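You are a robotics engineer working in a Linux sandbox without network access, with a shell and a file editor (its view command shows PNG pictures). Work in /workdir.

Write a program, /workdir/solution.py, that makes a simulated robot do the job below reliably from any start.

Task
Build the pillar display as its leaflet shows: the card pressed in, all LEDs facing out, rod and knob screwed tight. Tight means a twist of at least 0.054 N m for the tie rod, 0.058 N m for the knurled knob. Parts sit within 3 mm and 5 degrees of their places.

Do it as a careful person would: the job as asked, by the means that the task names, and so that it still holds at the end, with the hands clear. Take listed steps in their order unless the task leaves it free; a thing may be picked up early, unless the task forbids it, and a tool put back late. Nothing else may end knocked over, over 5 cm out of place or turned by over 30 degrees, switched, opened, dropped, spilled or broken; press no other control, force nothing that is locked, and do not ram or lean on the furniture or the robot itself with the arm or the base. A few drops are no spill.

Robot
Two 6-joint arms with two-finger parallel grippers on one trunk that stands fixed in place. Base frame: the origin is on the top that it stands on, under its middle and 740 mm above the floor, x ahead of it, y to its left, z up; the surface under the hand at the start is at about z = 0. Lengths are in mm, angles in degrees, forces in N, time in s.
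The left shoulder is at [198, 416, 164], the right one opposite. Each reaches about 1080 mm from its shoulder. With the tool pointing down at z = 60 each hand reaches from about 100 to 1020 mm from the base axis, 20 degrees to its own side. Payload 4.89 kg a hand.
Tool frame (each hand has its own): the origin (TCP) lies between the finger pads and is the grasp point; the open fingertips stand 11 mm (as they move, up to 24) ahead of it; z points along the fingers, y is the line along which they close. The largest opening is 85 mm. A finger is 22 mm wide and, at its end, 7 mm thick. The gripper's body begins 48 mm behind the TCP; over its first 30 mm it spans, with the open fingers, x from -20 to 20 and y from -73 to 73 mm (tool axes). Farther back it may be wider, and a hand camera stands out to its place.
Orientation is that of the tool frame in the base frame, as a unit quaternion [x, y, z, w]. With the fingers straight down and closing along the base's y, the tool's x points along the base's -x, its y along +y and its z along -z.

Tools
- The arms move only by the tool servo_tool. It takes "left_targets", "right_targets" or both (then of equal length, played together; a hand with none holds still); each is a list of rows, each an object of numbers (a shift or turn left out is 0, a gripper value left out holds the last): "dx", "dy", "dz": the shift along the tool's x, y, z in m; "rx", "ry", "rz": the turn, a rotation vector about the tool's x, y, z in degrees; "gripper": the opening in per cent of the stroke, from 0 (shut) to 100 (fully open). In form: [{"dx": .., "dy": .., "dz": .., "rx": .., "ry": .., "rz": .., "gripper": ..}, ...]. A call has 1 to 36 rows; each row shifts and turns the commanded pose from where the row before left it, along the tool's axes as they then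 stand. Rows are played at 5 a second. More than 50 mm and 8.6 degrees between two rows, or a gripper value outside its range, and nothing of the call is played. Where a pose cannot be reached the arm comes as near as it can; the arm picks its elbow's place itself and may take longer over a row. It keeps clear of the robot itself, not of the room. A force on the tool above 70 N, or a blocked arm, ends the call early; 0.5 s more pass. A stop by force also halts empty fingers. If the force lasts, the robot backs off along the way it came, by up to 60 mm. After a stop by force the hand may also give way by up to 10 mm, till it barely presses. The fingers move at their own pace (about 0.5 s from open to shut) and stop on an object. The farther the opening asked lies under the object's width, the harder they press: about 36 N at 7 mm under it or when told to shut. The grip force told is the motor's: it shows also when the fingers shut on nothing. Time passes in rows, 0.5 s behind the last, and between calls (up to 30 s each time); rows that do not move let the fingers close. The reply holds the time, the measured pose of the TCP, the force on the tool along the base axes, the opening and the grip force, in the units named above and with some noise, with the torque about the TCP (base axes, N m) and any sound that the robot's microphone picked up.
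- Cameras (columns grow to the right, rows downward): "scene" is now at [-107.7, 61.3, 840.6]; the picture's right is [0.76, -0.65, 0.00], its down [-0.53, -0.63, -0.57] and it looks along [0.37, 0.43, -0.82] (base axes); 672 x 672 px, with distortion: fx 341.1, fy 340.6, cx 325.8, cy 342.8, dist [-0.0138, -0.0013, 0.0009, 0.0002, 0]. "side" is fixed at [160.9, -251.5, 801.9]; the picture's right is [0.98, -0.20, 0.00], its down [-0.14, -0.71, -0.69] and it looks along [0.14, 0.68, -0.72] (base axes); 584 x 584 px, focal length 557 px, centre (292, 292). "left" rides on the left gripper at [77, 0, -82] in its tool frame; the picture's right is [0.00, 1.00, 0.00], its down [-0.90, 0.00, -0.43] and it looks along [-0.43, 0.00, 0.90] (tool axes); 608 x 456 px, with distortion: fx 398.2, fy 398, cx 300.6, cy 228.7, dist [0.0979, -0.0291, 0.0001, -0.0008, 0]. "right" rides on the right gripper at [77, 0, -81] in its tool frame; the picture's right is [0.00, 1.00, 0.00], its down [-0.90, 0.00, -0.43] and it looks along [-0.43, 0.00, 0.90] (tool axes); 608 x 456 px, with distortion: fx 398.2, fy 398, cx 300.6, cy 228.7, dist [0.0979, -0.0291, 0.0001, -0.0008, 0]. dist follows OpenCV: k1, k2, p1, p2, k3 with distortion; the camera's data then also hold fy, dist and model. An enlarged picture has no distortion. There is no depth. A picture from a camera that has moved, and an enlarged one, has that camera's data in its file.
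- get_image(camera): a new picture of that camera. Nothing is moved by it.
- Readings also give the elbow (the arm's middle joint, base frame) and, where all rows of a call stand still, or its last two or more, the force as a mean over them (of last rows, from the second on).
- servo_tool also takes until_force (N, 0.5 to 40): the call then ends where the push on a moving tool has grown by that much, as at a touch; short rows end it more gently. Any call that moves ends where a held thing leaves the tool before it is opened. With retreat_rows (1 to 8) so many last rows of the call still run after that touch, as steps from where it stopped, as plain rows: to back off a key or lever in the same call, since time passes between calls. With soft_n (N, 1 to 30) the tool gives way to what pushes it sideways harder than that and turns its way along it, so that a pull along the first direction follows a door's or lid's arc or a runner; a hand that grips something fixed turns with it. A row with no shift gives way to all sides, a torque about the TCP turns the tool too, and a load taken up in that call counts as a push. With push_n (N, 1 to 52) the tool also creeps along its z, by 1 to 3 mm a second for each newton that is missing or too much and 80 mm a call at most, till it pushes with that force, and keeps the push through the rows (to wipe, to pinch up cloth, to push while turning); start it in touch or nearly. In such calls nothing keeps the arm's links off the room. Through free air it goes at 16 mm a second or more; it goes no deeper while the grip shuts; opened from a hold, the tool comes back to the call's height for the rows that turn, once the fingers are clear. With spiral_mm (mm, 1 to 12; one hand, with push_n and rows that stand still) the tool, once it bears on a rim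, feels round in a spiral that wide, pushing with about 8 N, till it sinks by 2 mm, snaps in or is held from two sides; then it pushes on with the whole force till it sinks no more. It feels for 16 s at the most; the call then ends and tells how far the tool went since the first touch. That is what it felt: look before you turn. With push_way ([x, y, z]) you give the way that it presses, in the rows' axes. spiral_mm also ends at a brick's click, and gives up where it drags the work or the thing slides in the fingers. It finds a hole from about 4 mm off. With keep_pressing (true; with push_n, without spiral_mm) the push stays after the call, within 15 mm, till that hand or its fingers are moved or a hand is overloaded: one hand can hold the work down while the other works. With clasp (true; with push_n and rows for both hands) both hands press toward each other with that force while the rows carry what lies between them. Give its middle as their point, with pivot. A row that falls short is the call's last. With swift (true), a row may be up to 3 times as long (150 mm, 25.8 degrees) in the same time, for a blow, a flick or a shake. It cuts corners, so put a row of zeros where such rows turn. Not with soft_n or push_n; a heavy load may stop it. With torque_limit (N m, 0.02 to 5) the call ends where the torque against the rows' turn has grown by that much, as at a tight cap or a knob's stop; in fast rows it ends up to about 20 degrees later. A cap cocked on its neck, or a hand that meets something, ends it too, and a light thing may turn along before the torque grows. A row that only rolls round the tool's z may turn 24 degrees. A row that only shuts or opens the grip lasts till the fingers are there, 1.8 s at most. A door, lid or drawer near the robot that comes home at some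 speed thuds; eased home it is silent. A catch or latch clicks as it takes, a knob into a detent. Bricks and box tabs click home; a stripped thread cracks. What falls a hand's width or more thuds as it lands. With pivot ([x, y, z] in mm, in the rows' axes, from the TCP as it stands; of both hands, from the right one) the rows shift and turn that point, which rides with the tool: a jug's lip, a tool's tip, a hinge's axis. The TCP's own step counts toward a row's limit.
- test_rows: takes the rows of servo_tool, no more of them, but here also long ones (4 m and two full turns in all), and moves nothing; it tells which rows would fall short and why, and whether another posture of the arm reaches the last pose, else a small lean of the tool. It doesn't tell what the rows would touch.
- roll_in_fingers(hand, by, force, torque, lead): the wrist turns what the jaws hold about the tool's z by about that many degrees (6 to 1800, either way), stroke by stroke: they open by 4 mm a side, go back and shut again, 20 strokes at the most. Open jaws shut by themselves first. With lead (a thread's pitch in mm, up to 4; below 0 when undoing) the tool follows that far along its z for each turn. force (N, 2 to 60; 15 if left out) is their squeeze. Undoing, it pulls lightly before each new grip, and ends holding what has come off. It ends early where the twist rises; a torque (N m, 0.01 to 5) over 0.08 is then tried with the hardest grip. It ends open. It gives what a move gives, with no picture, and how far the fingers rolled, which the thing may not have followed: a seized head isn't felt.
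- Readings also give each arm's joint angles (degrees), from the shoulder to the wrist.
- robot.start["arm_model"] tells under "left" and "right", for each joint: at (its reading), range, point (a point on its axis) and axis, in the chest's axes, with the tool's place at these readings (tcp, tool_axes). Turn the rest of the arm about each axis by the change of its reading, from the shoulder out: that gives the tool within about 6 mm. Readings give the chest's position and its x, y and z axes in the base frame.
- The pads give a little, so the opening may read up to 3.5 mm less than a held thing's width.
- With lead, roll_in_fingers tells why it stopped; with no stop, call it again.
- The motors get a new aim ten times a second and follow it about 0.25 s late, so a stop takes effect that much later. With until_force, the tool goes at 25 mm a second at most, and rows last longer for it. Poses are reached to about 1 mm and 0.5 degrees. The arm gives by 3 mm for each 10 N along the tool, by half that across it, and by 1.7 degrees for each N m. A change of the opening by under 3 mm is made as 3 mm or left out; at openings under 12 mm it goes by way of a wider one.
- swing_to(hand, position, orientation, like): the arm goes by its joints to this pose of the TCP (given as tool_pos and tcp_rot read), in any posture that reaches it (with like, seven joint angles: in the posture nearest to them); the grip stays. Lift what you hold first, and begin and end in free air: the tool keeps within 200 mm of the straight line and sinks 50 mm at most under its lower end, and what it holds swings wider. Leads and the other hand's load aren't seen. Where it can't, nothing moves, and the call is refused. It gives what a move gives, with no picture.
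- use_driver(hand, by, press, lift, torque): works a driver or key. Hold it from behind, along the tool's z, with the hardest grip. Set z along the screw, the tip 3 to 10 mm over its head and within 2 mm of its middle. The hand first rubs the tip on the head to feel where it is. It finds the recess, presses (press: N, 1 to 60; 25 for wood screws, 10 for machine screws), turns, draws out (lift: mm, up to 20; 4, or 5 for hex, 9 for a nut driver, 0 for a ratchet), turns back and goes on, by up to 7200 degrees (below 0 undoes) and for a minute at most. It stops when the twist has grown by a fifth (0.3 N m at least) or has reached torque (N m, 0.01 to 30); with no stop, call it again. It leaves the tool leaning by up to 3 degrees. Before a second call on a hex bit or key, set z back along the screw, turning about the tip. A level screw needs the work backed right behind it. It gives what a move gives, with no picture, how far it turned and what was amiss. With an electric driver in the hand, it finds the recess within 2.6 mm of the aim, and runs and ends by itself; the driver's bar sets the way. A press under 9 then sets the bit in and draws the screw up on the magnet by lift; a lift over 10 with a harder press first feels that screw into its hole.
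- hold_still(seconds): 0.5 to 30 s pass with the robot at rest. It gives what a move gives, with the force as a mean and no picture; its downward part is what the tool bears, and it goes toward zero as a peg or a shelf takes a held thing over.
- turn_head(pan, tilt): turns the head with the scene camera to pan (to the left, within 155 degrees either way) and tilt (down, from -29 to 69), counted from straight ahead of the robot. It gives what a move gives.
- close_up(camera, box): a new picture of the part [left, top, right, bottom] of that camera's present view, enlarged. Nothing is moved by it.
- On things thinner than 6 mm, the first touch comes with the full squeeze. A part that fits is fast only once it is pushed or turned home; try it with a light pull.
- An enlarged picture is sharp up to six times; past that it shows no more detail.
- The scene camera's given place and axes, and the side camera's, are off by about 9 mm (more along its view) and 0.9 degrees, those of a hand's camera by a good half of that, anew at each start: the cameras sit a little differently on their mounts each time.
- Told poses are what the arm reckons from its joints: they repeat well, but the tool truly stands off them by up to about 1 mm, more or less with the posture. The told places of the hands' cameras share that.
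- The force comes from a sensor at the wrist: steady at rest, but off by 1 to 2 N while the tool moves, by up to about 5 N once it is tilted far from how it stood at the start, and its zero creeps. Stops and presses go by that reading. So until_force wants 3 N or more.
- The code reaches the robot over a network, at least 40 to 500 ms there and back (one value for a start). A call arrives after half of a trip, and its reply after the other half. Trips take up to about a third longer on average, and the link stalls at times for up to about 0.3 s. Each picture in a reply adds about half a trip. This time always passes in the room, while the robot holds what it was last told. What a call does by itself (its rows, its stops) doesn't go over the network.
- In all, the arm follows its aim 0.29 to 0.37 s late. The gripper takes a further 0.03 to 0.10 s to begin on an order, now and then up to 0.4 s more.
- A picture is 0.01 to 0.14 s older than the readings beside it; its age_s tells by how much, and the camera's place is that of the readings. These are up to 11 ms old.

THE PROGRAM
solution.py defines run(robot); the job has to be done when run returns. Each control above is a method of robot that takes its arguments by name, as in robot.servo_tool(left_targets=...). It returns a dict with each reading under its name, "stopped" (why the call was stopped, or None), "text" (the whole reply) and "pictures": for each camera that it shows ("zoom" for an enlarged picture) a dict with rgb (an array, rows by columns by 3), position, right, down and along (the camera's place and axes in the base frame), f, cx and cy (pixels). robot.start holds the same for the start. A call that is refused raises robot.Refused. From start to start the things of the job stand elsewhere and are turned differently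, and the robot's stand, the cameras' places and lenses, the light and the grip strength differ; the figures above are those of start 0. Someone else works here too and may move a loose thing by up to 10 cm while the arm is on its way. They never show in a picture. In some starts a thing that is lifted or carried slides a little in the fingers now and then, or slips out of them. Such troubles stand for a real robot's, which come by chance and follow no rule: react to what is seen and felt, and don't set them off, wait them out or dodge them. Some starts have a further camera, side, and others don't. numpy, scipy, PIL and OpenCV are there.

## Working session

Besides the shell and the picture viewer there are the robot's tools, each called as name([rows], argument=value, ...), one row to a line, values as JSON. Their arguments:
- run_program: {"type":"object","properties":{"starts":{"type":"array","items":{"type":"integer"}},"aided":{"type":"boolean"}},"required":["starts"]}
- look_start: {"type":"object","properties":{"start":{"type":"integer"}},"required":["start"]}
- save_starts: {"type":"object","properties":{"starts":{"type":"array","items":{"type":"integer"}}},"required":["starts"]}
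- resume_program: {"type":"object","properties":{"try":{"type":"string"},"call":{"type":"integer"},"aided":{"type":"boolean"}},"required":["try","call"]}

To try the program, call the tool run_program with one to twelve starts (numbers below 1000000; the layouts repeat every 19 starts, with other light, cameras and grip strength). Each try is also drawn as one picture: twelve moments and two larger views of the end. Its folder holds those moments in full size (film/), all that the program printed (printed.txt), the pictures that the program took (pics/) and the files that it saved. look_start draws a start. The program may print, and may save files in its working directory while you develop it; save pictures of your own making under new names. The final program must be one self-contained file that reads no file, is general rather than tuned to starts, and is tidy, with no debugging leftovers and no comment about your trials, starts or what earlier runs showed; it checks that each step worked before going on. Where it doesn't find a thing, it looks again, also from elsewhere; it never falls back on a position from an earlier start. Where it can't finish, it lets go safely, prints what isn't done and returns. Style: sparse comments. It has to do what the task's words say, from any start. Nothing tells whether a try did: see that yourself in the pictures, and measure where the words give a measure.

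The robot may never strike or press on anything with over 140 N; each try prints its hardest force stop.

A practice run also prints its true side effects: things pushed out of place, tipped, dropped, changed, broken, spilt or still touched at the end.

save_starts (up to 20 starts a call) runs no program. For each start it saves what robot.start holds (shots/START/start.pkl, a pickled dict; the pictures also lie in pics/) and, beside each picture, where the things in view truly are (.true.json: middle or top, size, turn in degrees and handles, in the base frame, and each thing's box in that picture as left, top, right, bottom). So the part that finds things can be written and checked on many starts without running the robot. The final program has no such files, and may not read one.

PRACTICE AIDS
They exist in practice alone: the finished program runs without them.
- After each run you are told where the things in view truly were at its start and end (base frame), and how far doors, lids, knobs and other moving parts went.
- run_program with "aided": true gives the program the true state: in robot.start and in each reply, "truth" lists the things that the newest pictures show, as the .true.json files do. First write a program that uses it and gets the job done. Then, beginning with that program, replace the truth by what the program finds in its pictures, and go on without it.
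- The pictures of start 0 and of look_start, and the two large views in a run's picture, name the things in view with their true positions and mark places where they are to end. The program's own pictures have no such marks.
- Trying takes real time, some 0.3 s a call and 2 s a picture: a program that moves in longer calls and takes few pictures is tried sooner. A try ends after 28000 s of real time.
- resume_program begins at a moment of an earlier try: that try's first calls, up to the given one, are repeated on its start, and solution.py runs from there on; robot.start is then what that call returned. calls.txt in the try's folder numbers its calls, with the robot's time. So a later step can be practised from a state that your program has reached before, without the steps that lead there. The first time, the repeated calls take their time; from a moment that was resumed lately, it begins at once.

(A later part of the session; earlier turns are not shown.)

```bash
cd /workdir && cat src/g_sight.py
```

```text
# ---------------------------------------------------------------- looking

class Moved(Trouble):
    """A thing was found in a new place, so the plan has to be made anew."""


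class Missing(Trouble):
    """A part is not where it was thought to be."""


def aimed(point, yaw, tilt, side, distance):
    """The tool pose at which the hand's camera has the point in its picture, clear of the fingers."""
    seen = MOUNT[:3, 3] + distance * turn(y=-19)[:3, 2]
    return flat(*point[:2], yaw, point[2]) @ DOWN @ turn(x=side) @ turn(y=tilt) @ shift(*-seen)


def extent(things):
    return np.concatenate([t.corners() for t in things])


class Sight:
    """Finds the things and keeps their places up to date."""

    def __init__(self, rig, planner):
        self.rig, self.world, self.planner = rig, rig.world, planner
        self.kit = {kind: Thing(kind, np.eye(4)) for kind in TOPS}
        self.stock = stock(self.kit['holder'], self.kit['rack'])
        self.views, self.ends, self.unchecked, self.refuted = [], None, set(), []
        self.sought = {thing: (0.0, None) for thing in self.kit.values()}

    def family(self, thing):
        return [thing] + [t for t in self.stock + list(self.kit.values()) if t.parent is thing]

    def standing(self):
        return [t for t in self.kit.values() if t in self.world.things and t.parent is None and not t.astray]

    def firm(self, thing):
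        """A thing and those parts on it that have no play to speak of."""
        return [t for t in self.family(thing) if t is thing or (thing.kind == 'base' and t.kind != 'module')]

    def others(self, *things):
        return [t for t in self.world.things if t not in things and not isinstance(t.parent, Arm)]

    def match(self, view, things, frame, but=()):
        return Match(view, things, frame, self.others(*things, *but))

    def spot(self, view, thing, centre=None):
        """The likeliest place of a thing in a view, as (score, pose); a score of 1 is a plain find."""
        far, left, right = self.ends
        centre, reach = (view.T[:2, 3], 520) if centre is None else (centre, 260)
        region = ((max(centre[0] - reach, 0), min(centre[0] + reach, far)), (centre[1] - reach, centre[1] + reach))
        others = [t for t in self.world.things if t.parent is None and t is not thing]
        found = [(score * 0.85 ** sum(t is thing and gap(T, at)[0] < 15 for t, at in self.refuted), T)
                 for score, T in detect(view, thing, self.family(thing)[1:], region)
                 if all(box_distances(T[:3, 3], t.T, t.shape.boxes) > 5 for t in others)]
        return max(found, key=lambda f: f[0], default=(0.0, None))

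    def admit(self, thing, T):
        thing.attach(None, T)
        self.unchecked.add(thing)
        self.sought.pop(thing, None)
        self.world.things += [t for t in self.family(thing) if t not in self.world.things]

    def scan(self, arm, centre=None):
        """Takes a picture and keeps the likeliest place so far of each thing that is sought."""
        self.views.append(self.rig.picture(arm))
        for thing, best in self.sought.items():
            if best[0] < 1.1:
                self.sought[thing] = max(best, self.spot(self.views[-1], thing, centre), key=lambda f: f[0])

    def survey(self):
        """Looks round from high up; the shoulders stay as they are until it is known what stands near them."""
        self.views = [self.rig.head_picture(pan, 62) for pan in (45, -45)]
        self.ends = table_ends(self.views)
        for pitch, lean in ((-25, 0), (-15, 27), (-15, -27), (5, 0)):
            for arm in self.world.arms:
                heading = arm.config(arm.T)[0]
                poses = arm.pose(np.array([(heading, reach, 720, math.radians(pitch), math.radians(lean), 0)
                                           for reach in range(300, 541, 40)]))
                for T in sorted(poses, key=lambda T: abs(T[0, 3] - 380)):
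                    with suppress(Trouble):
                        self.rig.travel(arm, T, parking=False)
                        self.scan(arm)
                        break
            self.ends = table_ends(self.views)
            self.world.fixed = walls(self.ends)
        note('survey', len(self.views), np.round(self.ends), *[f'{t.kind} {s:.2f}' for t, (s, T) in self.sought.items()])  # DBG
        for thing, (score, T) in list(self.sought.items()):
            if score > 0.85:
                self.admit(thing, T)
        self.world.fixed.append((np.eye(4), box(500, 3000, 0, 270, 950)[None]))
        while self.sought:
            self.locate(next(iter(self.sought)))
        self.fence()

    def fence(self):
        things = self.standing()
        y = self.kit['base'].T[1, 3]
        leaflet = find_leaflet(self.views, things, ((200, self.ends[0]), (y - 550, y + 550)))
        note('leaflet', None if leaflet is None else np.round([*apply(leaflet, (97, 0, 0))[:2], yaw_of(leaflet) - 90]))  # DBG
        self.world.fence(shift(extent(things)[:, 0].max() + 20, y) if leaflet is None else leaflet, self.ends)

    def around(self, point, distances, near=None):
        """Poses that look at a point, each with a cost; those turned like near are liked best."""
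        poses = []
        for yaw, tilt, side, distance in itertools.product(range(0, 360, 30), (-8, 8, 24), (0, 20, -20), distances):
            T = aimed(point, yaw, tilt, side, distance)
            cost = abs(tilt - 8) / 12 + abs(side) / 8 + (distance - distances[0]) / 50
            poses.append((cost + (0 if near is None else gap(near, T)[1] / 25), T))
        return poses

    def vantage(self, arms, things, poses):
        """Takes one of the arms to one of the poses from which the things show well; returns that arm."""
        choices = []
        for arm in arms:
            costs = self.planner.rate(arm, [[T] for _, T in poses], arm.opening, load=self.rig.load(arm))
            costs += [cost + 4 * (not arm.calibrated) for cost, _ in poses]
            for k in np.argsort(costs)[:10]:
                if costs[k] < np.inf:
                    count = len(self.match(self.rig.view(arm, poses[k][1]), things, np.eye(4)).points) if things else 1
                    choices.append((costs[k] - 7 * math.log(count + 1), arm, poses[k][1]))
        for _, arm, T in sorted(choices, key=lambda c: c[0]):
            with suppress(NoWay):
                self.rig.travel(arm, T)
                return arm
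        raise NoWay('no place to look from')

    def locate(self, thing, arms=None):
        """Searches the table for a thing, beginning where it was last seen and ending close by the shoulders."""
        known, arms = thing in self.world.things, arms or self.world.arms
        last = np.mean([t.T[:2, 3] for t in ([thing] if known else self.world.things or arms)], 0)
        spots = [(last + (d, d), arms, last) for d in (0, 70, -70) if known]
        for xs, ys, teams in (((200, 480), range(-600, 901, 250), [arms]),
                              ((130, 340), range(-725, 901, 250), [[arm] for arm in arms])):
            spots += [(p, team, None) for p in sorted(itertools.product(xs, ys), key=lambda p: norm(p - last))
                      for team in teams]
        self.sought.setdefault(thing, (0.0, None))
        for k, (spot, team, centre) in enumerate(spots):
            score, T = self.sought[thing]
            if score > max(0.75, 1.05 - 0.05 * k):
                return self.admit(thing, T)
            with suppress(NoWay):
                self.scan(self.vantage(team, [], self.around([*spot, 0], (470, 540))), centre)
                note('locate', thing.kind, np.round(spot), f'{self.sought[thing][0]:.2f}', view=self.views[-1])  # DBG
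        del self.sought[thing]
        raise (Missing if thing.kind in SEATS else Trouble)(f'the {thing.kind} was not found')

    def fit(self, view, thing, reach=12.0, loose=0.0):
        turning = thing.kind != 'knob'
        match = self.match(view, self.firm(thing), level(thing.T)).search((reach, reach, 0, 0, 0, 4 * turning))
        return match.refine((6, 6, 0.7 * turning + 6 * loose, loose, loose, 4 * turning))

    def look(self, arms, thing, near=None, poses=()):
        """Measures where a thing stands on the table."""
        family, before = self.firm(thing), thing.T
        middle = extent(family).mean(0)
        distance = 170 + 0.8 * np.ptp(extent(family), axis=0).max()
        arm = self.vantage(arms, family, list(poses) + [
            (cost + 6, T) for cost, T in self.around(middle, (distance, distance + 70), near)])
        match = self.fit(self.rig.picture(arm, extent(family), 22), thing)
        note('look', thing.kind, match=match)  # DBG
        good = match.support() > 0.45
        if good and thing in self.unchecked:
            support, thing.local = orient(match.view, thing, self.family(thing)[1:], level(match.T), 2.0)
            match, good = self.fit(match.view, thing, 3.0), support > 0.33
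        if not good:
            self.refuted.append((thing, before))
            self.locate(thing, arms)
            raise Moved(f'the {thing.kind} has to be looked at again')
        thing.local = match.T
        self.unchecked.discard(thing)
        if gap(before, thing.T)[0] > 15 or gap(before, thing.T)[1] > 15:
            raise Moved(f'the {thing.kind} stands otherwise than it was thought to')

    def calibrate(self, arm):
        """Finds how the hand's camera sits on its mount, from views of one thing from several sides."""
        if arm.calibrated:
            return
        self.rig.grip(arm, 85)
        plans = []
        for thing in (t for t in self.standing() if t.kind != 'knob'):
            middle = apply(thing.T, (0, 0, 30))
            heading = math.degrees(arm.config(shift(*middle) @ DOWN)[0])
            wishes = [[aimed(middle, heading + roll + more, tilt + lean, side, distance + back)
                       for back in (0, 50, 110) for more in (0, 25, -25) for lean in (0, -18, 14) for side in (0, 18, -18)]
                      for roll, tilt, distance in ((-110, 5, 250), (-55, 20, 420), (0, 0, 240), (55, 20, 420), (110, 5, 250))]
            costs = [self.planner.rate(arm, np.array(w)[:, None], 85) + np.arange(len(w)) / 12 for w in wishes]
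            poses = [w[c.argmin()] for w, c in zip(wishes, costs) if c.min() < np.inf]
            plans.append((sum(min(c.min(), 25) for c in costs) + 12 * (thing.kind != 'base'), thing, poses))
        _, thing, poses = min(plans, key=lambda p: p[0])
        matches = []
        for T in poses:
            with suppress(NoWay):
                self.rig.travel(arm, T)
                matches.append(self.fit(self.rig.picture(arm, thing.corners(), 35), thing, 16, 1.0))
                note('cal', thing.kind, match=matches[-1])  # DBG
        matches = [m for m in matches if m.support() > 0.55]
        if len(matches) >= 3:
            def residuals(v):
                arm.eye = twist(v[:6])
                errors = [m.errors(m.pixels(np.r_[v[6:9], 0, 0, v[9]]))[m.fits] / m.scale / math.sqrt(m.fits.sum())
                          for m in matches]
                return np.concatenate([e / 0.1 for e in errors] + [v / (5, 5, 7, 0.6, 0.6, 0.6, 30, 30, 0.3, 10)])
            result = least_squares(residuals, np.zeros(10))
            misfit = 0.1 * norm(residuals(result.x)[:-10]) / math.sqrt(len(matches))
            note('eye', arm.name, len(matches), result.x, f'{misfit:.2f}')  # DBG
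            if misfit < 0.7:
                thing.local, arm.calibrated = level(thing.T) @ flat(*result.x[[6, 7, 9]]), True
                return
            arm.eye = np.eye(4)
        self.locate(thing)
        raise Trouble(f'the {arm.name} camera could not be set up')

    def pinpoint(self, arm, part):
        """Measures a part by itself, from close above."""
        leaning, turning, found = part.kind == 'rod', not part.shape.rounds, []
        view, before = self.rig.picture(arm, part.corners(), 90 if leaning else 25), part.T
        if part.views:
            score, T = settle(part.views + [view], part, before, self.others(part), False)
            near = self.match(view, [Thing(part.kind, T)], T, [part]).refine((1, 1, 1, 0, 0, 0))
            note('pin2', part.kind, f'{score:.2f}', untwist(inv(before) @ T), truth(part), match=near)  # DBG
            if near.support() < 0.25 or gap(before, T)[0] > 8:
                raise Missing(f'the {part.kind} is not where it was seen')
            return part.attach(part.parent, near.change @ T)
        for angle in (0, 180) if part.kind == 'module' else (0,):
            part.attach(part.parent, before @ turn(z=angle))
            for reach in ((0, 0, 0, 10, 10, 0), (0, 0, 0, 2, 2, 0)) if leaning else ((3, 3, 0, 0, 0, 0),):
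                match = self.match(view, [part], part.T @ shift(z=24 if part.parent else 0)).search(reach)
                match.refine((0.6, 0.6, 0.5, 3, 3, 0) if leaning else (2, 2, 0.4, 0.5, 0.3, 2 * turning))
                part.attach(part.parent, match.change @ part.T)
            facing = 2 * greenness(view, [part]) if part.kind == 'module' else 0
            found.append((match.support() + facing, match.support(), part.T))
            note('pin', part.kind, f'{facing:.2f}', untwist(inv(before) @ part.T), truth(part), match=match)  # DBG
        _, support, T = max(found, key=lambda f: f[0])
        part.attach(part.parent, T)
        if support < (0.55 if leaning else 0.4) or part.kind in ('card', 'rod') and tint(view, part) == 0:
            part.attach(part.parent, before)
            raise Missing(f'the {part.kind} is not where it was seen')
        if gap(before, T)[1] > 4.5:
            raise Moved(f'the {part.kind} stands otherwise than it was thought to')

    def in_hand(self, arm):
        """Measures how the held part has slid and swung in the fingers; if it has, against two backgrounds."""
        part, views = arm.held, []
        while True:
            views.append(self.rig.picture(arm, np.concatenate([part.corners(), part.corners() - SAG * UP]), 20))
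            views[-1].screens.pop()
            T, higher = hanging(views, part, arm), raised(arm.aim, 45)
            note('hand', part.kind, len(views), untwist(inv(part.T) @ T), truth(part, T), match=Match(views[-1], [part], part.T), extra=dict(opening=arm.opening, gripped=arm.gripped))  # DBG
            if len(views) == 2 or max(gap(T, part.T)) < 1.5 or self.world.room(arm, higher, arm.opening)[0] < 0:
                break
            self.rig.move(arm, higher, 15)
        arm.gripped, arm.slid = arm.opening, max(arm.slid + (part.T - T)[2, 3], 0)
        part.attach(arm, T)

    def seated(self, arm, part):
        """Whether a part that was just let go shows in its place."""
        match = self.match(self.rig.picture(arm, part.corners(), 25), [part], part.T @ shift(z=part.shape.height))
        match.search((2, 2, 0, 0, 0, 0)).refine((1.5, 1.5, 1, 0.5, 0.5, 1.0 * (not part.shape.rounds)))
        note('seated', part.kind, truth(part), match=match)  # DBG
        return match.support() > 0.4 and abs(match.x[2]) < 2.5

    def has_moved(self, arm, thing):
        """Whether what the hand's camera sees of a thing plainly differs from where it should be."""
        match = self.match(self.rig.picture(arm), self.firm(thing), level(thing.T))
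        match.search((4, 4, 0, 0, 0, 0)).refine((2, 2, 1, 0.3, 0.3, 1))
        note('there', thing.kind, match=match)  # DBG
        return len(match.points) > 60 and match.support() < 0.25

    def surround(self, point, distance, offsets, points=None):
        """Pictures of a point, with the camera as near as may be to these offsets from above it."""
        views, arm = [], None
        for offset in offsets:
            poses = [(cost + norm((T @ MOUNT)[:2, 3] - point[:2] - offset) / (distance / 25), T)
                     for cost, T in self.around(point, (distance, distance + 60), arm and arm.T)]
            with suppress(NoWay):
                arm = self.vantage([a for a in self.world.arms if a.calibrated], [], poses)
                views.append(self.rig.picture(arm, points))
        return views

    def follow(self, views):
        """Takes in small shifts of the things on the table, such as a falling part causes."""
        for thing in self.standing():
            match = max((self.fit(view, thing) for view in views), key=lambda m: m.fits.sum() * m.support())
            if match.support() > 0.55 and max(gap(match.T, thing.T)) > 2:
                thing.local = match.T

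    def search(self, part, places, likely):
        """Looks for a fallen part round each of the places in turn, first from afar and then from near."""
        sides = np.array([(1, 0), (-0.5, 0.87), (-0.5, -0.87), (0, 0)])
        for place in places:
            views = self.surround(np.r_[place, 20], 400, 170 * sides)
            if len(views) < 2:
                continue
            self.follow(views)
            found = candidates(views, part, self.others(), place, likely)
            note('far', part.kind, np.round(place), *[f'{s:.2f}' for s, _ in found[:3]], view=views[-1], more=views)  # DBG
            while found and found[0][0] > 0.22:
                middle = apply(found[0][1], part.shape.bounds.mean(0))
                same = [norm(apply(T, part.shape.bounds.mean(0)) - middle) < 30 for _, T in found]
                seeds = [T for (_, T), near in zip(found, same) if near][:6]
                found = [f for f, near in zip(found, same) if not near and f[0] > 0.35]
                ghost = Thing(part.kind, seeds[0])
                self.world.things.append(ghost)
                try:
                    close = self.surround(middle, 260, 95 * sides[:3], lattice(*np.add.outer(middle, (-45, 45))).tolist()
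                                          + ghost.corners().tolist())
                finally:
                    self.world.things.remove(ghost)
                close = close if len(close) > 2 else close + views
                score, T = candidates(close, part, self.others(), middle[:2], seeds)[0]
                note('near', part.kind, f'{score:.2f}', truth(part, T), view=close[0], more=close, pose=T)  # DBG
                if score > 0.33:
                    part.views = close
                    return T
        raise Trouble(f'the fallen {part.kind} was not found')

    def free_spots(self, part, length=0.0):
        """Bare places on the mat with room for a part, the nearest to the base first."""
        middle, radius = self.kit['base'].T[:2, 3], max(norm(part.shape.bounds[1, :2]) + 30, length + 15)
        plan, mat, _ = bare_mat(self.views, [(c - 400, c + 400) for c in middle], 10)
        bare = cv2.erode((mat > 0.6).astype(np.uint8), np.ones((2 * round(radius / 10) + 1,) * 2), borderValue=0)
        points = plan.points[::2, ::2][bare[::2, ::2] > 0]
        balls = np.c_[points + radius * UP, np.full(len(points), radius)][:, None]
        points = points[self.world.ball_room(balls, [part]) > 0, :2]
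        spots = []
        for point in sorted(points, key=lambda p: norm(p - middle) + 2 * self.planner.inset(shift(*p))):
            spots += [point] if all(norm(point - spot) > 50 for spot in spots) else []
        return spots[:16]
```

```bash
cd /workdir && cat src/d_view.py src/e_find.py
```

```text
# ---------------------------------------------------------------- pictures

MOUNT = shift(76.85, 0, -81.6) @ turn(y=-25.4) @ turn(z=90)
HAND_FOCAL, HAND_CENTRE, HAND_SIZE = 398.0, np.array([300.6, 228.7]), np.array([608.0, 456.0])


class View:
    """An undistorted picture with the pose of its camera, and the boxes and balls of the robot that hide things."""

    def __init__(self, rgb, f, centre, told, arm=None, screens=(), balls=np.zeros((0, 4))):
        self.rgb, self.f, self.centre, self.told = np.asarray(rgb, np.float32), f, np.array(centre), told
        self.arm, self.screens, self.balls, self.tensors = arm, list(screens), balls, {}
        self.smooth = cv2.GaussianBlur(self.rgb, (0, 0), 0.8)

    @property
    def T(self):
        return self.told if self.arm is None else self.told @ self.arm.eye

    def pixels(self, points):
        """The pixels of points given in the camera's frame."""
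        return points[..., :2] / np.maximum(points[..., 2:], 1) * self.f + self.centre

    def project(self, points):
        return self.pixels(apply(inv(self.T), points))

    def inside(self, uv, margin=3):
        return ((uv >= margin) & (uv < np.array(self.rgb.shape[1::-1]) - 1 - margin)).all(-1)

    def visible(self, points, screens):
        """Which points are in the picture and not hidden by the boxes."""
        eye, seen = self.T[:3, 3], self.inside(self.project(points), 5)
        rays, centres = (points - eye) / norm(points - eye)[:, None], self.balls[:, :3] - eye
        along = np.clip(rays @ centres.T, 0, norm(points - eye)[:, None])
        seen &= (norm(rays[:, None] * along[..., None] - centres) > self.balls[:, 3]).all(1)
        for T, boxes in screens + self.screens:
            p, e = apply(inv(T), points), apply(inv(T), eye)
            ray = (e - p) / norm(e - p)[:, None] + 1e-9
            a, b = ((boxes[:, None, 0] + 0.35 - p) / ray), ((boxes[:, None, 1] - 0.35 - p) / ray)
            enter, leave = np.minimum(a, b).max(-1), np.maximum(a, b).min(-1)
            seen &= ~((enter < leave) & (leave > 0) & (enter < norm(e - p))).any(0)
        return seen

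    def sample(self, image, uv):
        uv = np.asarray(uv, np.float32)
        grid = uv.reshape(len(uv), -1, 2)
        values = np.concatenate([cv2.remap(image, part[..., 0], part[..., 1], cv2.INTER_LINEAR)
                                 for part in np.array_split(grid, len(grid) // 30000 + 1)])
        return values.reshape(uv.shape[:-1] + image.shape[2:])

    def strength(self, uv, normals, blur):
        """How clearly an edge with these normals shows at the pixels, from 0 to 1."""
        blur = round(4 * blur) / 4
        if blur not in self.tensors:
            image = cv2.GaussianBlur(np.log(self.rgb + 15), (0, 0), blur)
            gx, gy = (cv2.Sobel(image, cv2.CV_32F, *d) * blur / 4 for d in ((1, 0), (0, 1)))
            self.tensors[blur] = np.stack([(gx * gx).sum(2), 2 * (gx * gy).sum(2), (gy * gy).sum(2)], -1)
        xx, xy, yy = np.moveaxis(self.sample(self.tensors[blur], uv), -1, 0)
        nx, ny = np.moveaxis(normals, -1, 0)
        across = np.sqrt(np.maximum(xx * nx * nx + xy * nx * ny + yy * ny * ny, 0))
        return across / (across + 2 * np.sqrt(np.maximum(xx + yy - across ** 2, 0)) + 0.08)

    def colour(self, points):
        return self.sample(self.smooth, self.project(points)) + 4


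def edges_of(thing, eye):
    """A thing's edges in its own frame, with the outlines of its round pieces as seen from eye."""
    edges = list(thing.shape.edges)
    e = apply(inv(thing.T), eye)
    bearing, distance = math.atan2(e[1], e[0]), max(math.hypot(e[0], e[1]), 1e-6)
    for r, foot, top in thing.shape.rounds:
        half = math.acos(min(r / distance, 1))
        for z in (foot, top):
            facing = (e[2] > top) if z == top else (e[2] < foot)
            span = math.pi if facing else half
            angles = bearing + np.linspace(-span, span, 13 if facing else 7)
            rim = np.c_[r * np.cos(angles), r * np.sin(angles), np.full(len(angles), z)]
            edges += list(np.stack([rim[:-1], rim[1:]], 1)) if span > 0.1 else []
        for a in (bearing - half, bearing + half) if half > 0.1 else ():
            edges.append([(r * math.cos(a), r * math.sin(a), z) for z in (foot, top)])
    return np.array(edges, float).reshape(-1, 2, 3)


class Match:
    """Lays the edges of some things, moved together about a frame, over those in a picture.

    With along, only the edges that run that way are used.
    """

    def __init__(self, view, things, frame, others=(), along=None):
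        self.view, self.things, self.frame = view, things, frame
        self.x = np.zeros(6)
        points, tangents, owners = [], [], []
        for k, thing in enumerate(things):
            edges = apply(thing.T, edges_of(thing, view.T[:3, 3]))
            lengths = norm(np.diff(view.project(edges), axis=1)[:, 0])
            for (a, b), length in zip(edges, lengths):
                count = min(int(1.1 * math.sqrt(max(length - 2, 0))), 30)
                points += [a + (b - a) * (i + 0.75) / (count + 0.5) for i in range(count)]
                tangents += [(b - a) / norm(b - a)] * count
                owners += [k] * count
        points, tangents = np.reshape(points, (-1, 3)), np.reshape(tangents, (-1, 3))
        screens = [(t.T, t.shape.screens) for t in things] + [(t.T, t.shape.boxes + [[-1.5], [1.5]]) for t in others]
        seen = view.visible(points, screens)
        if along is not None:
            seen &= np.abs(tangents @ along) > 0.7
        self.owners = np.array(owners, int)[seen]
        self.points = apply(inv(frame), points[seen])
        self.tangents = tangents[seen] @ frame[:3, :3]
        self.fits = np.zeros(len(self.points), bool)
        self.scale = view.f / np.median(norm(points - view.T[:3, 3])) if len(points) else 1.0

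    @property
    def T(self):
        return self.frame @ twist(self.x)

    @property
    def change(self):
        """The motion, in the base frame, that takes the things to where they were seen."""
        return self.T @ inv(self.frame)

    def pixels(self, x, points=None):
        return self.view.project(apply(self.frame @ twist(x), self.points if points is None else points))

    def normals(self):
        t = self.pixels(self.x, self.points + 0.1 * self.tangents) - self.pixels(self.x)
        return t[:, ::-1] * (-1, 1) / np.maximum(norm(t), 1e-9)[:, None]

    def search(self, reach, step=1.2):
        """Tries every twist within reach, on a grid that moves the edges by step at a time."""
        if len(self.points) < 5:
            return self
        grid, moves, uv = [], [], self.pixels(self.x)
        step = max(step * self.scale, 1.5)
        for axis in np.nonzero(reach)[0]:
            moves.append(self.pixels(self.x + np.eye(6)[axis]) - uv)
            count = min(math.ceil(reach[axis] * np.percentile(norm(moves[-1]), 80) / step), 14)
            grid.append(np.linspace(-reach[axis], reach[axis], 2 * count + 1))
        grid = np.array(list(itertools.product(*grid)))
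        pick = slice(None, None, len(uv) // 250 + 1)
        tried = uv[pick] + np.einsum('ga,anj->gnj', grid, np.array(moves)[:, pick])
        score = self.view.strength(tried, self.normals()[pick], step / 2).mean(1)
        score *= 1 - 0.04 * ((grid / np.abs(grid).max(0)) ** 2).sum(1)
        self.x[np.nonzero(reach)[0]] += grid[score.argmax()]
        return self

    def find_edges(self, reach):
        """For each point, the best edge across it within reach (pixels)."""
        uv, n = self.pixels(self.x), self.normals()
        across, along = np.arange(-math.ceil(reach) - 1.5, math.ceil(reach) + 1.6, 0.5), np.arange(-2, 3)
        grid = uv[:, None, None] + n[:, None, None] * across[:, None, None] \
            + (n[:, ::-1] * (1, -1))[:, None, None] * along[:, None]
        profile = self.view.sample(self.view.smooth, grid).mean(2)
        slope = norm(profile[:, 3:] - profile[:, :-3]) / 1.5
        across = (across[3:] + across[:-3])[1:-1] / 2
        middle = slope[:, 1:-1]
        peaks = (middle >= slope[:, :-2]) & (middle > slope[:, 2:]) & (middle > 1.8)
        score = peaks * middle * np.exp(-0.5 * (across / (0.7 * reach)) ** 2)
        k, rows = score.argmax(1), np.arange(len(uv))
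        a, b, c = slope[rows, k], slope[rows, k + 1], slope[rows, k + 2]
        self.targets = uv + n * (across[k] + 0.25 * np.clip((a - c) / (a - 2 * b + c - 1e-9), -1, 1))[:, None]
        self.across, self.found = n, (score.max(1) > 0) & self.view.inside(uv, 4)

    def errors(self, uv):
        return ((uv - self.targets) * self.across).sum(1)

    def refine(self, sigma, reaches=(1.8, 1.0, 0.6)):
        refine([self], sigma, reaches)
        return self

    def support(self, thing=None):
        """The share of the visible edge that the picture bears out."""
        fits = self.fits if thing is None else self.fits[self.owners == self.things.index(thing)]
        return fits.sum() / (len(fits) + 4)


def refine(matches, sigma, reaches=(1.8, 1.0, 0.6)):
    """Least squares over the twist that the matches share; sigma is how far each of its parts is thought to be off."""
    matches, sigma = [m for m in matches if len(m.points) >= 5], np.array(sigma, float)
    free = np.eye(6)[sigma > 0]
    for reach, least in zip(reaches, np.linspace(3, 1.5, len(reaches))):
        spans = [max(reach * m.scale, least) for m in matches]
        for m, span in zip(matches, spans):
            m.find_edges(span)

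        def residuals(v):
            e = np.concatenate([4 * m.errors(m.pixels(v @ free))[m.found] / span for m, span in zip(matches, spans)])
            return np.r_[np.sign(e) * np.sqrt(np.log1p(e ** 2) / 3), v / sigma[sigma > 0]]
        if matches and len(free):
            x = least_squares(residuals, free @ matches[0].x, method='lm').x @ free
            for m in matches:
                m.x = x.copy()
    for m in matches:
        m.fits = m.found & (np.abs(m.errors(m.pixels(m.x))) < max(0.8, 0.3 * m.scale))


# ---------------------------------------------------------------- finding things on the table

CELL = 2.5
SURE = {'base': 0.7, 'holder': 0.6, 'rack': 0.42, 'cap': 0.65, 'knob': 0.75}  # the score of a plain find
# The height of a thing's top, its half sizes, its colour, and the turns that have to be told apart.
TOPS = {'base': (34, 65, 65, 'dark', (0, 90, 180, 270)), 'holder': (28, 80, 55, 'light', (0, 180)),
        'rack': (28, 50, 105, 'light', (0, 180)), 'cap': (12, 49.5, 49.5, 'red', (0,)), 'knob': (17, 14, 14, 'dark', (0,))}


def ramp(value, low, high):
    return np.clip((value - low) / (high - low), 0, 1)


def colours(view):
    """How far each pixel is the teal mat, or something dark, light or red that stands on it."""
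    if not hasattr(view, 'classes'):
        r, g, b = np.log(cv2.GaussianBlur(view.rgb, (0, 0), 0.9) + 4).transpose(2, 0, 1)
        warm, blue = r - g, b - g
        teal = (warm < -0.22) & (np.abs(blue + 0.03) < 0.13)
        warm, blue = (c - (np.median(c[teal]) if teal.mean() > 0.02 else d) for c, d in ((warm, -0.35), (blue, 0)))
        mat = (1 - ramp(warm, 0.1, 0.24)) * (1 - ramp(np.abs(blue), 0.09, 0.18)) * ramp(warm, -0.5, -0.3)
        sums = cv2.resize(np.dstack([mat * g, mat]), None, fx=0.125, fy=0.125, interpolation=cv2.INTER_AREA)
        sums = cv2.resize(cv2.GaussianBlur(sums, (0, 0), 5) + 1e-3 * sums.mean((0, 1)), g.shape[::-1])
        bright = g - sums[..., 0] / (sums[..., 1] + 1e-9)
        red = ramp(warm, 0.65, 0.95)
        grey = (1 - mat) * (1 - red) * ramp(warm, 0, 0.15)
        view.classes = {'mat': mat, 'red': red, 'dark': grey * ramp(bright, 0, -0.25),
                        'light': grey * ramp(bright, -0.3, -0.05), 'blue': ramp(blue, 0.12, 0.3),
                        'green': ramp(blue, -0.1, -0.25) * ramp(warm, 0.4, 0.25),
                        'brass': ramp(blue, -0.3, -0.5) * ramp(warm, 0.25, 0.4)}
    return view.classes


class Plan:
    """A picture redrawn as seen from above, true for what lies at height z."""

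    def __init__(self, view, z, region, cell=CELL):
        xs, ys = (np.arange(low, high, cell) for low, high in region)
        self.points = np.stack(np.broadcast_arrays(xs[None], ys[:, None], float(z)), -1)
        self.view, self.uv, self.cell = view, view.project(self.points), cell
        self.valid = view.inside(self.uv, 1)

    def __getitem__(self, colour):
        return self.view.sample(colours(self.view)[colour].astype(np.float32), self.uv)

    def mean(self, image, hx, hy, yaw, inner, outer):
        """The mean, about each cell, over the band between two distances from a turned rectangle."""
        reach = math.ceil((math.hypot(hx, hy) + outer) / self.cell)
        x, y = np.meshgrid(*[np.arange(-reach, reach + 1) * self.cell] * 2)
        c, s = math.cos(math.radians(yaw or 0)), math.sin(math.radians(yaw or 0))
        d = np.hypot(x, y) - hx if yaw is None else np.maximum(np.abs(c * x + s * y) - hx, np.abs(c * y - s * x) - hy)
        band = ramp(d - inner, -self.cell / 2, self.cell / 2) * ramp(outer - d, -self.cell / 2, self.cell / 2)
        return cv2.filter2D(image, -1, band / band.sum(), borderType=cv2.BORDER_CONSTANT)

    def peaks(self, scores, yaws, count, apart):
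        best, which = np.max(scores, 0), np.argmax(scores, 0)
        for _ in range(count):
            k = np.unravel_index(best.argmax(), best.shape)
            yield float(best[k]), flat(*self.points[k][:2], yaws[which[k]] or 0)
            best = np.where(norm(self.points - self.points[k]) < apart, -1, best)


def detect(view, thing, riders, region):
    """Places at which the picture may show a thing that stands on the table, as (score, pose)."""
    z, hx, hy, colour, _ = TOPS[thing.kind]
    plan = Plan(view, z, region)
    if not plan.valid.any():
        return []
    own, mat, kind = plan[colour], plan['mat'], thing.kind
    filled = (1 - mat) * plan.valid
    if kind == 'knob':
        yaws = [None]
        scores = [plan.mean(own, hx, hy, None, -20, -2) * plan.mean(mat, hx, hy, None, 7, 16)]
    else:
        yaws = range(0, 90 if hx == hy else 180, 4)
        ring = mat if kind != 'base' else (1 - own) * plan.valid
        scores = [(plan.mean(0.6 * own + 0.4 * filled, hx, hy, a, -20, -1) + plan.mean(ring, hx, hy, a, 1, 10) - 1)
                  * np.sqrt(np.abs(plan.mean(own, hx, hy, a, -200, 0))) for a in yaws]
    found = [(score, *orient(view, thing, riders, T)) for score, T in plan.peaks(scores, yaws, 5, hx) if score > 0.12]
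    return [(math.sqrt(score * support) / SURE[kind], T) for score, support, T in found]


def orient(view, thing, riders, T, reach=7.0):
    """Fits a thing near T, turned each way that its outline allows; gives the best (support, pose)."""
    kept, found, turning = thing.local, [], thing.kind != 'knob'
    for a in TOPS[thing.kind][4]:
        thing.local = T @ turn(z=a)
        match = Match(view, [thing] + riders, thing.local).search((reach, reach, 0, 0, 0, 0.6 * reach * turning))
        match.refine((8, 8, 6 * turning, 0, 0, 5 * turning))
        thing.local = level(match.T)
        support = match.support()
        if thing.kind == 'rack' and riders:
            support = max(support + 0.5 * np.clip(greenness(view, riders), -0.1, 0.1), 0)
            support *= 0.3 + 0.7 * ramp(min(match.support(module) for module in riders), 0.1, 0.35)
        found.append((support * likeness(view, thing, riders), thing.local))
        note('orient', thing.kind, a, f'{match.support():.2f} {found[-1][0]:.2f}') if reach < 5 else 0  # DBG
    thing.local = kept
    return max(found, key=lambda f: f[0])


def level(T):
    return flat(T[0, 3], T[1, 3], yaw_of(T))


def greenness(view, modules):
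    """How much greener the modules' top edges are at the back than at the LEDs; below zero if they face the other way."""
    sides = [np.concatenate([apply(m.T, [(x, y, 119.5) for x in range(-20, 21, 4)]) for m in modules]) for y in (3.5, -4)]
    seen = view.visible(sides[0], []) & view.visible(sides[1], [])
    back, front = (np.log(view.colour(points)) @ (-0.5, 1, -0.5) for points in sides)
    return float(np.median((back - front)[seen])) if seen.any() else 0.0


def tint(view, part, screens=()):
    """How far the card shows blue, or the rod brass, where it should be, from 0 to 1; None if it is hidden."""
    sign, points = 1, [(x, 0, z) for x in (-17, 17) for z in range(28, 58, 4)] + [(x, 0, 56) for x in range(-15, 16, 5)]
    if part.kind == 'rod':
        sign, points = -1, [(0, 0, z) for z in range(30, 120, 6)]
    points = apply(part.T, points)
    points = points[view.visible(points, list(screens))]
    if len(points) > 3:
        return ramp(np.percentile(np.log(view.colour(points)) @ (0, -sign, sign), 70), 0.14, 0.3)


def likeness(view, thing, riders):
    """Whether the marks that tell a thing's kind and its front are where they should be, from 0 to 1."""
    def screens(but=None):
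        return [(t.T, t.shape.screens) for t in [thing] + riders if t is not but]

    def seen(things, points):
        points = np.concatenate([apply(t.T, points) for t in things])
        return points[view.visible(points, screens())]
    if thing.kind == 'holder':
        tints = [tint(view, t, screens(t)) for t in riders if t.kind != 'post']
        return 0.4 + 0.6 * np.mean([0.5 if t is None else t for t in tints] or [1])
    if thing.kind == 'base':
        slot = seen([thing], lattice(range(-18, 19, 4), (13.5, 20.5), (42,)))
        top = seen([thing], lattice((-55, -20, 20, 55), (-55, -20, 55), (34,)))
        if min(len(slot), len(top)) < 3:
            return 0.8
        return 0.3 + 0.7 * ramp(np.median(np.log(view.colour(slot))) - np.median(np.log(view.colour(top))), 0.05, 0.3)
    if thing.kind == 'rack' and riders:
        faces = seen(riders, lattice((-22, 0, 22), (-6.5, 6.5), (40, 60, 80, 100, 112)))
        own = np.maximum(colours(view)['dark'], colours(view)['green']).astype(np.float32)
        return 0.3 + 0.7 * ramp(view.sample(own, view.project(faces)).mean(), 0.15, 0.4) if len(faces) else 0.8
    return 1.0


def table_ends(views):
    """The far, left and right ends of the mat."""
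    region = ((-100, 1300), (-1800, 1800))
    plans = [Plan(v, 0, region, 10) for v in views]
    mat = np.max([cv2.erode((p['mat'] > 0.6).astype(np.uint8), np.ones((3, 3))) for p in plans], 0)
    count, labels, stats, _ = cv2.connectedComponentsWithStats(mat)
    large = np.isin(labels, [k for k in range(1, count) if stats[k, cv2.CC_STAT_AREA] > 150])
    x, y = plans[0].points[large][:, :2].T
    return np.percentile(x, 99.7) + 10, np.percentile(y, 99.8) + 10, np.percentile(y, 0.2) - 10


def bare_mat(views, region, cell=5):
    """A plan of the table, with where any of the views shows the mat and where something light."""
    plans = [Plan(v, 0, region, cell) for v in views]
    doubts = [np.ones((1 + 2 * round(25 / cell) * (v.arm is None),) * 2) for v in views]
    mat = np.max([cv2.erode(p['mat'], doubt) for p, doubt in zip(plans, doubts)], 0)
    return plans[0], mat, np.max([p['light'] for p in plans], 0)


def find_leaflet(views, things, region):
    """The middle of the leaflet's front edge, with x pointing to its back; None if it is not seen."""
    plan, mat, light = bare_mat(views, region)
    for thing in things:
        mat[box_distances(plan.points, thing.T, thing.shape.boxes) < 8] = 1
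    paper, yaws, scores = (0.4 + 0.6 * light) * (1 - mat), range(-16, 17, 2), []
    for yaw in yaws:
        def mean(image, x, y, hx, hy):
            offset = apply(turn(z=yaw), (x, y, 0))[:2] / plan.cell
            return cv2.warpAffine(plan.mean(image, hx, hy, yaw, -200, 0), np.c_[np.eye(2), -offset], image.shape[::-1])
        scores.append(mean(paper, 20, 0, 20, 210) + mean(paper, 80, 0, 40, 210) + mean(mat, -15, 0, 15, 210)
                      + 0.25 * (mean(mat, 15, 230, 15, 20) + mean(mat, 15, -230, 15, 20)))
    score, T = next(plan.peaks(scores, yaws, 1, 0))
    return T if score > 1.8 else None
```

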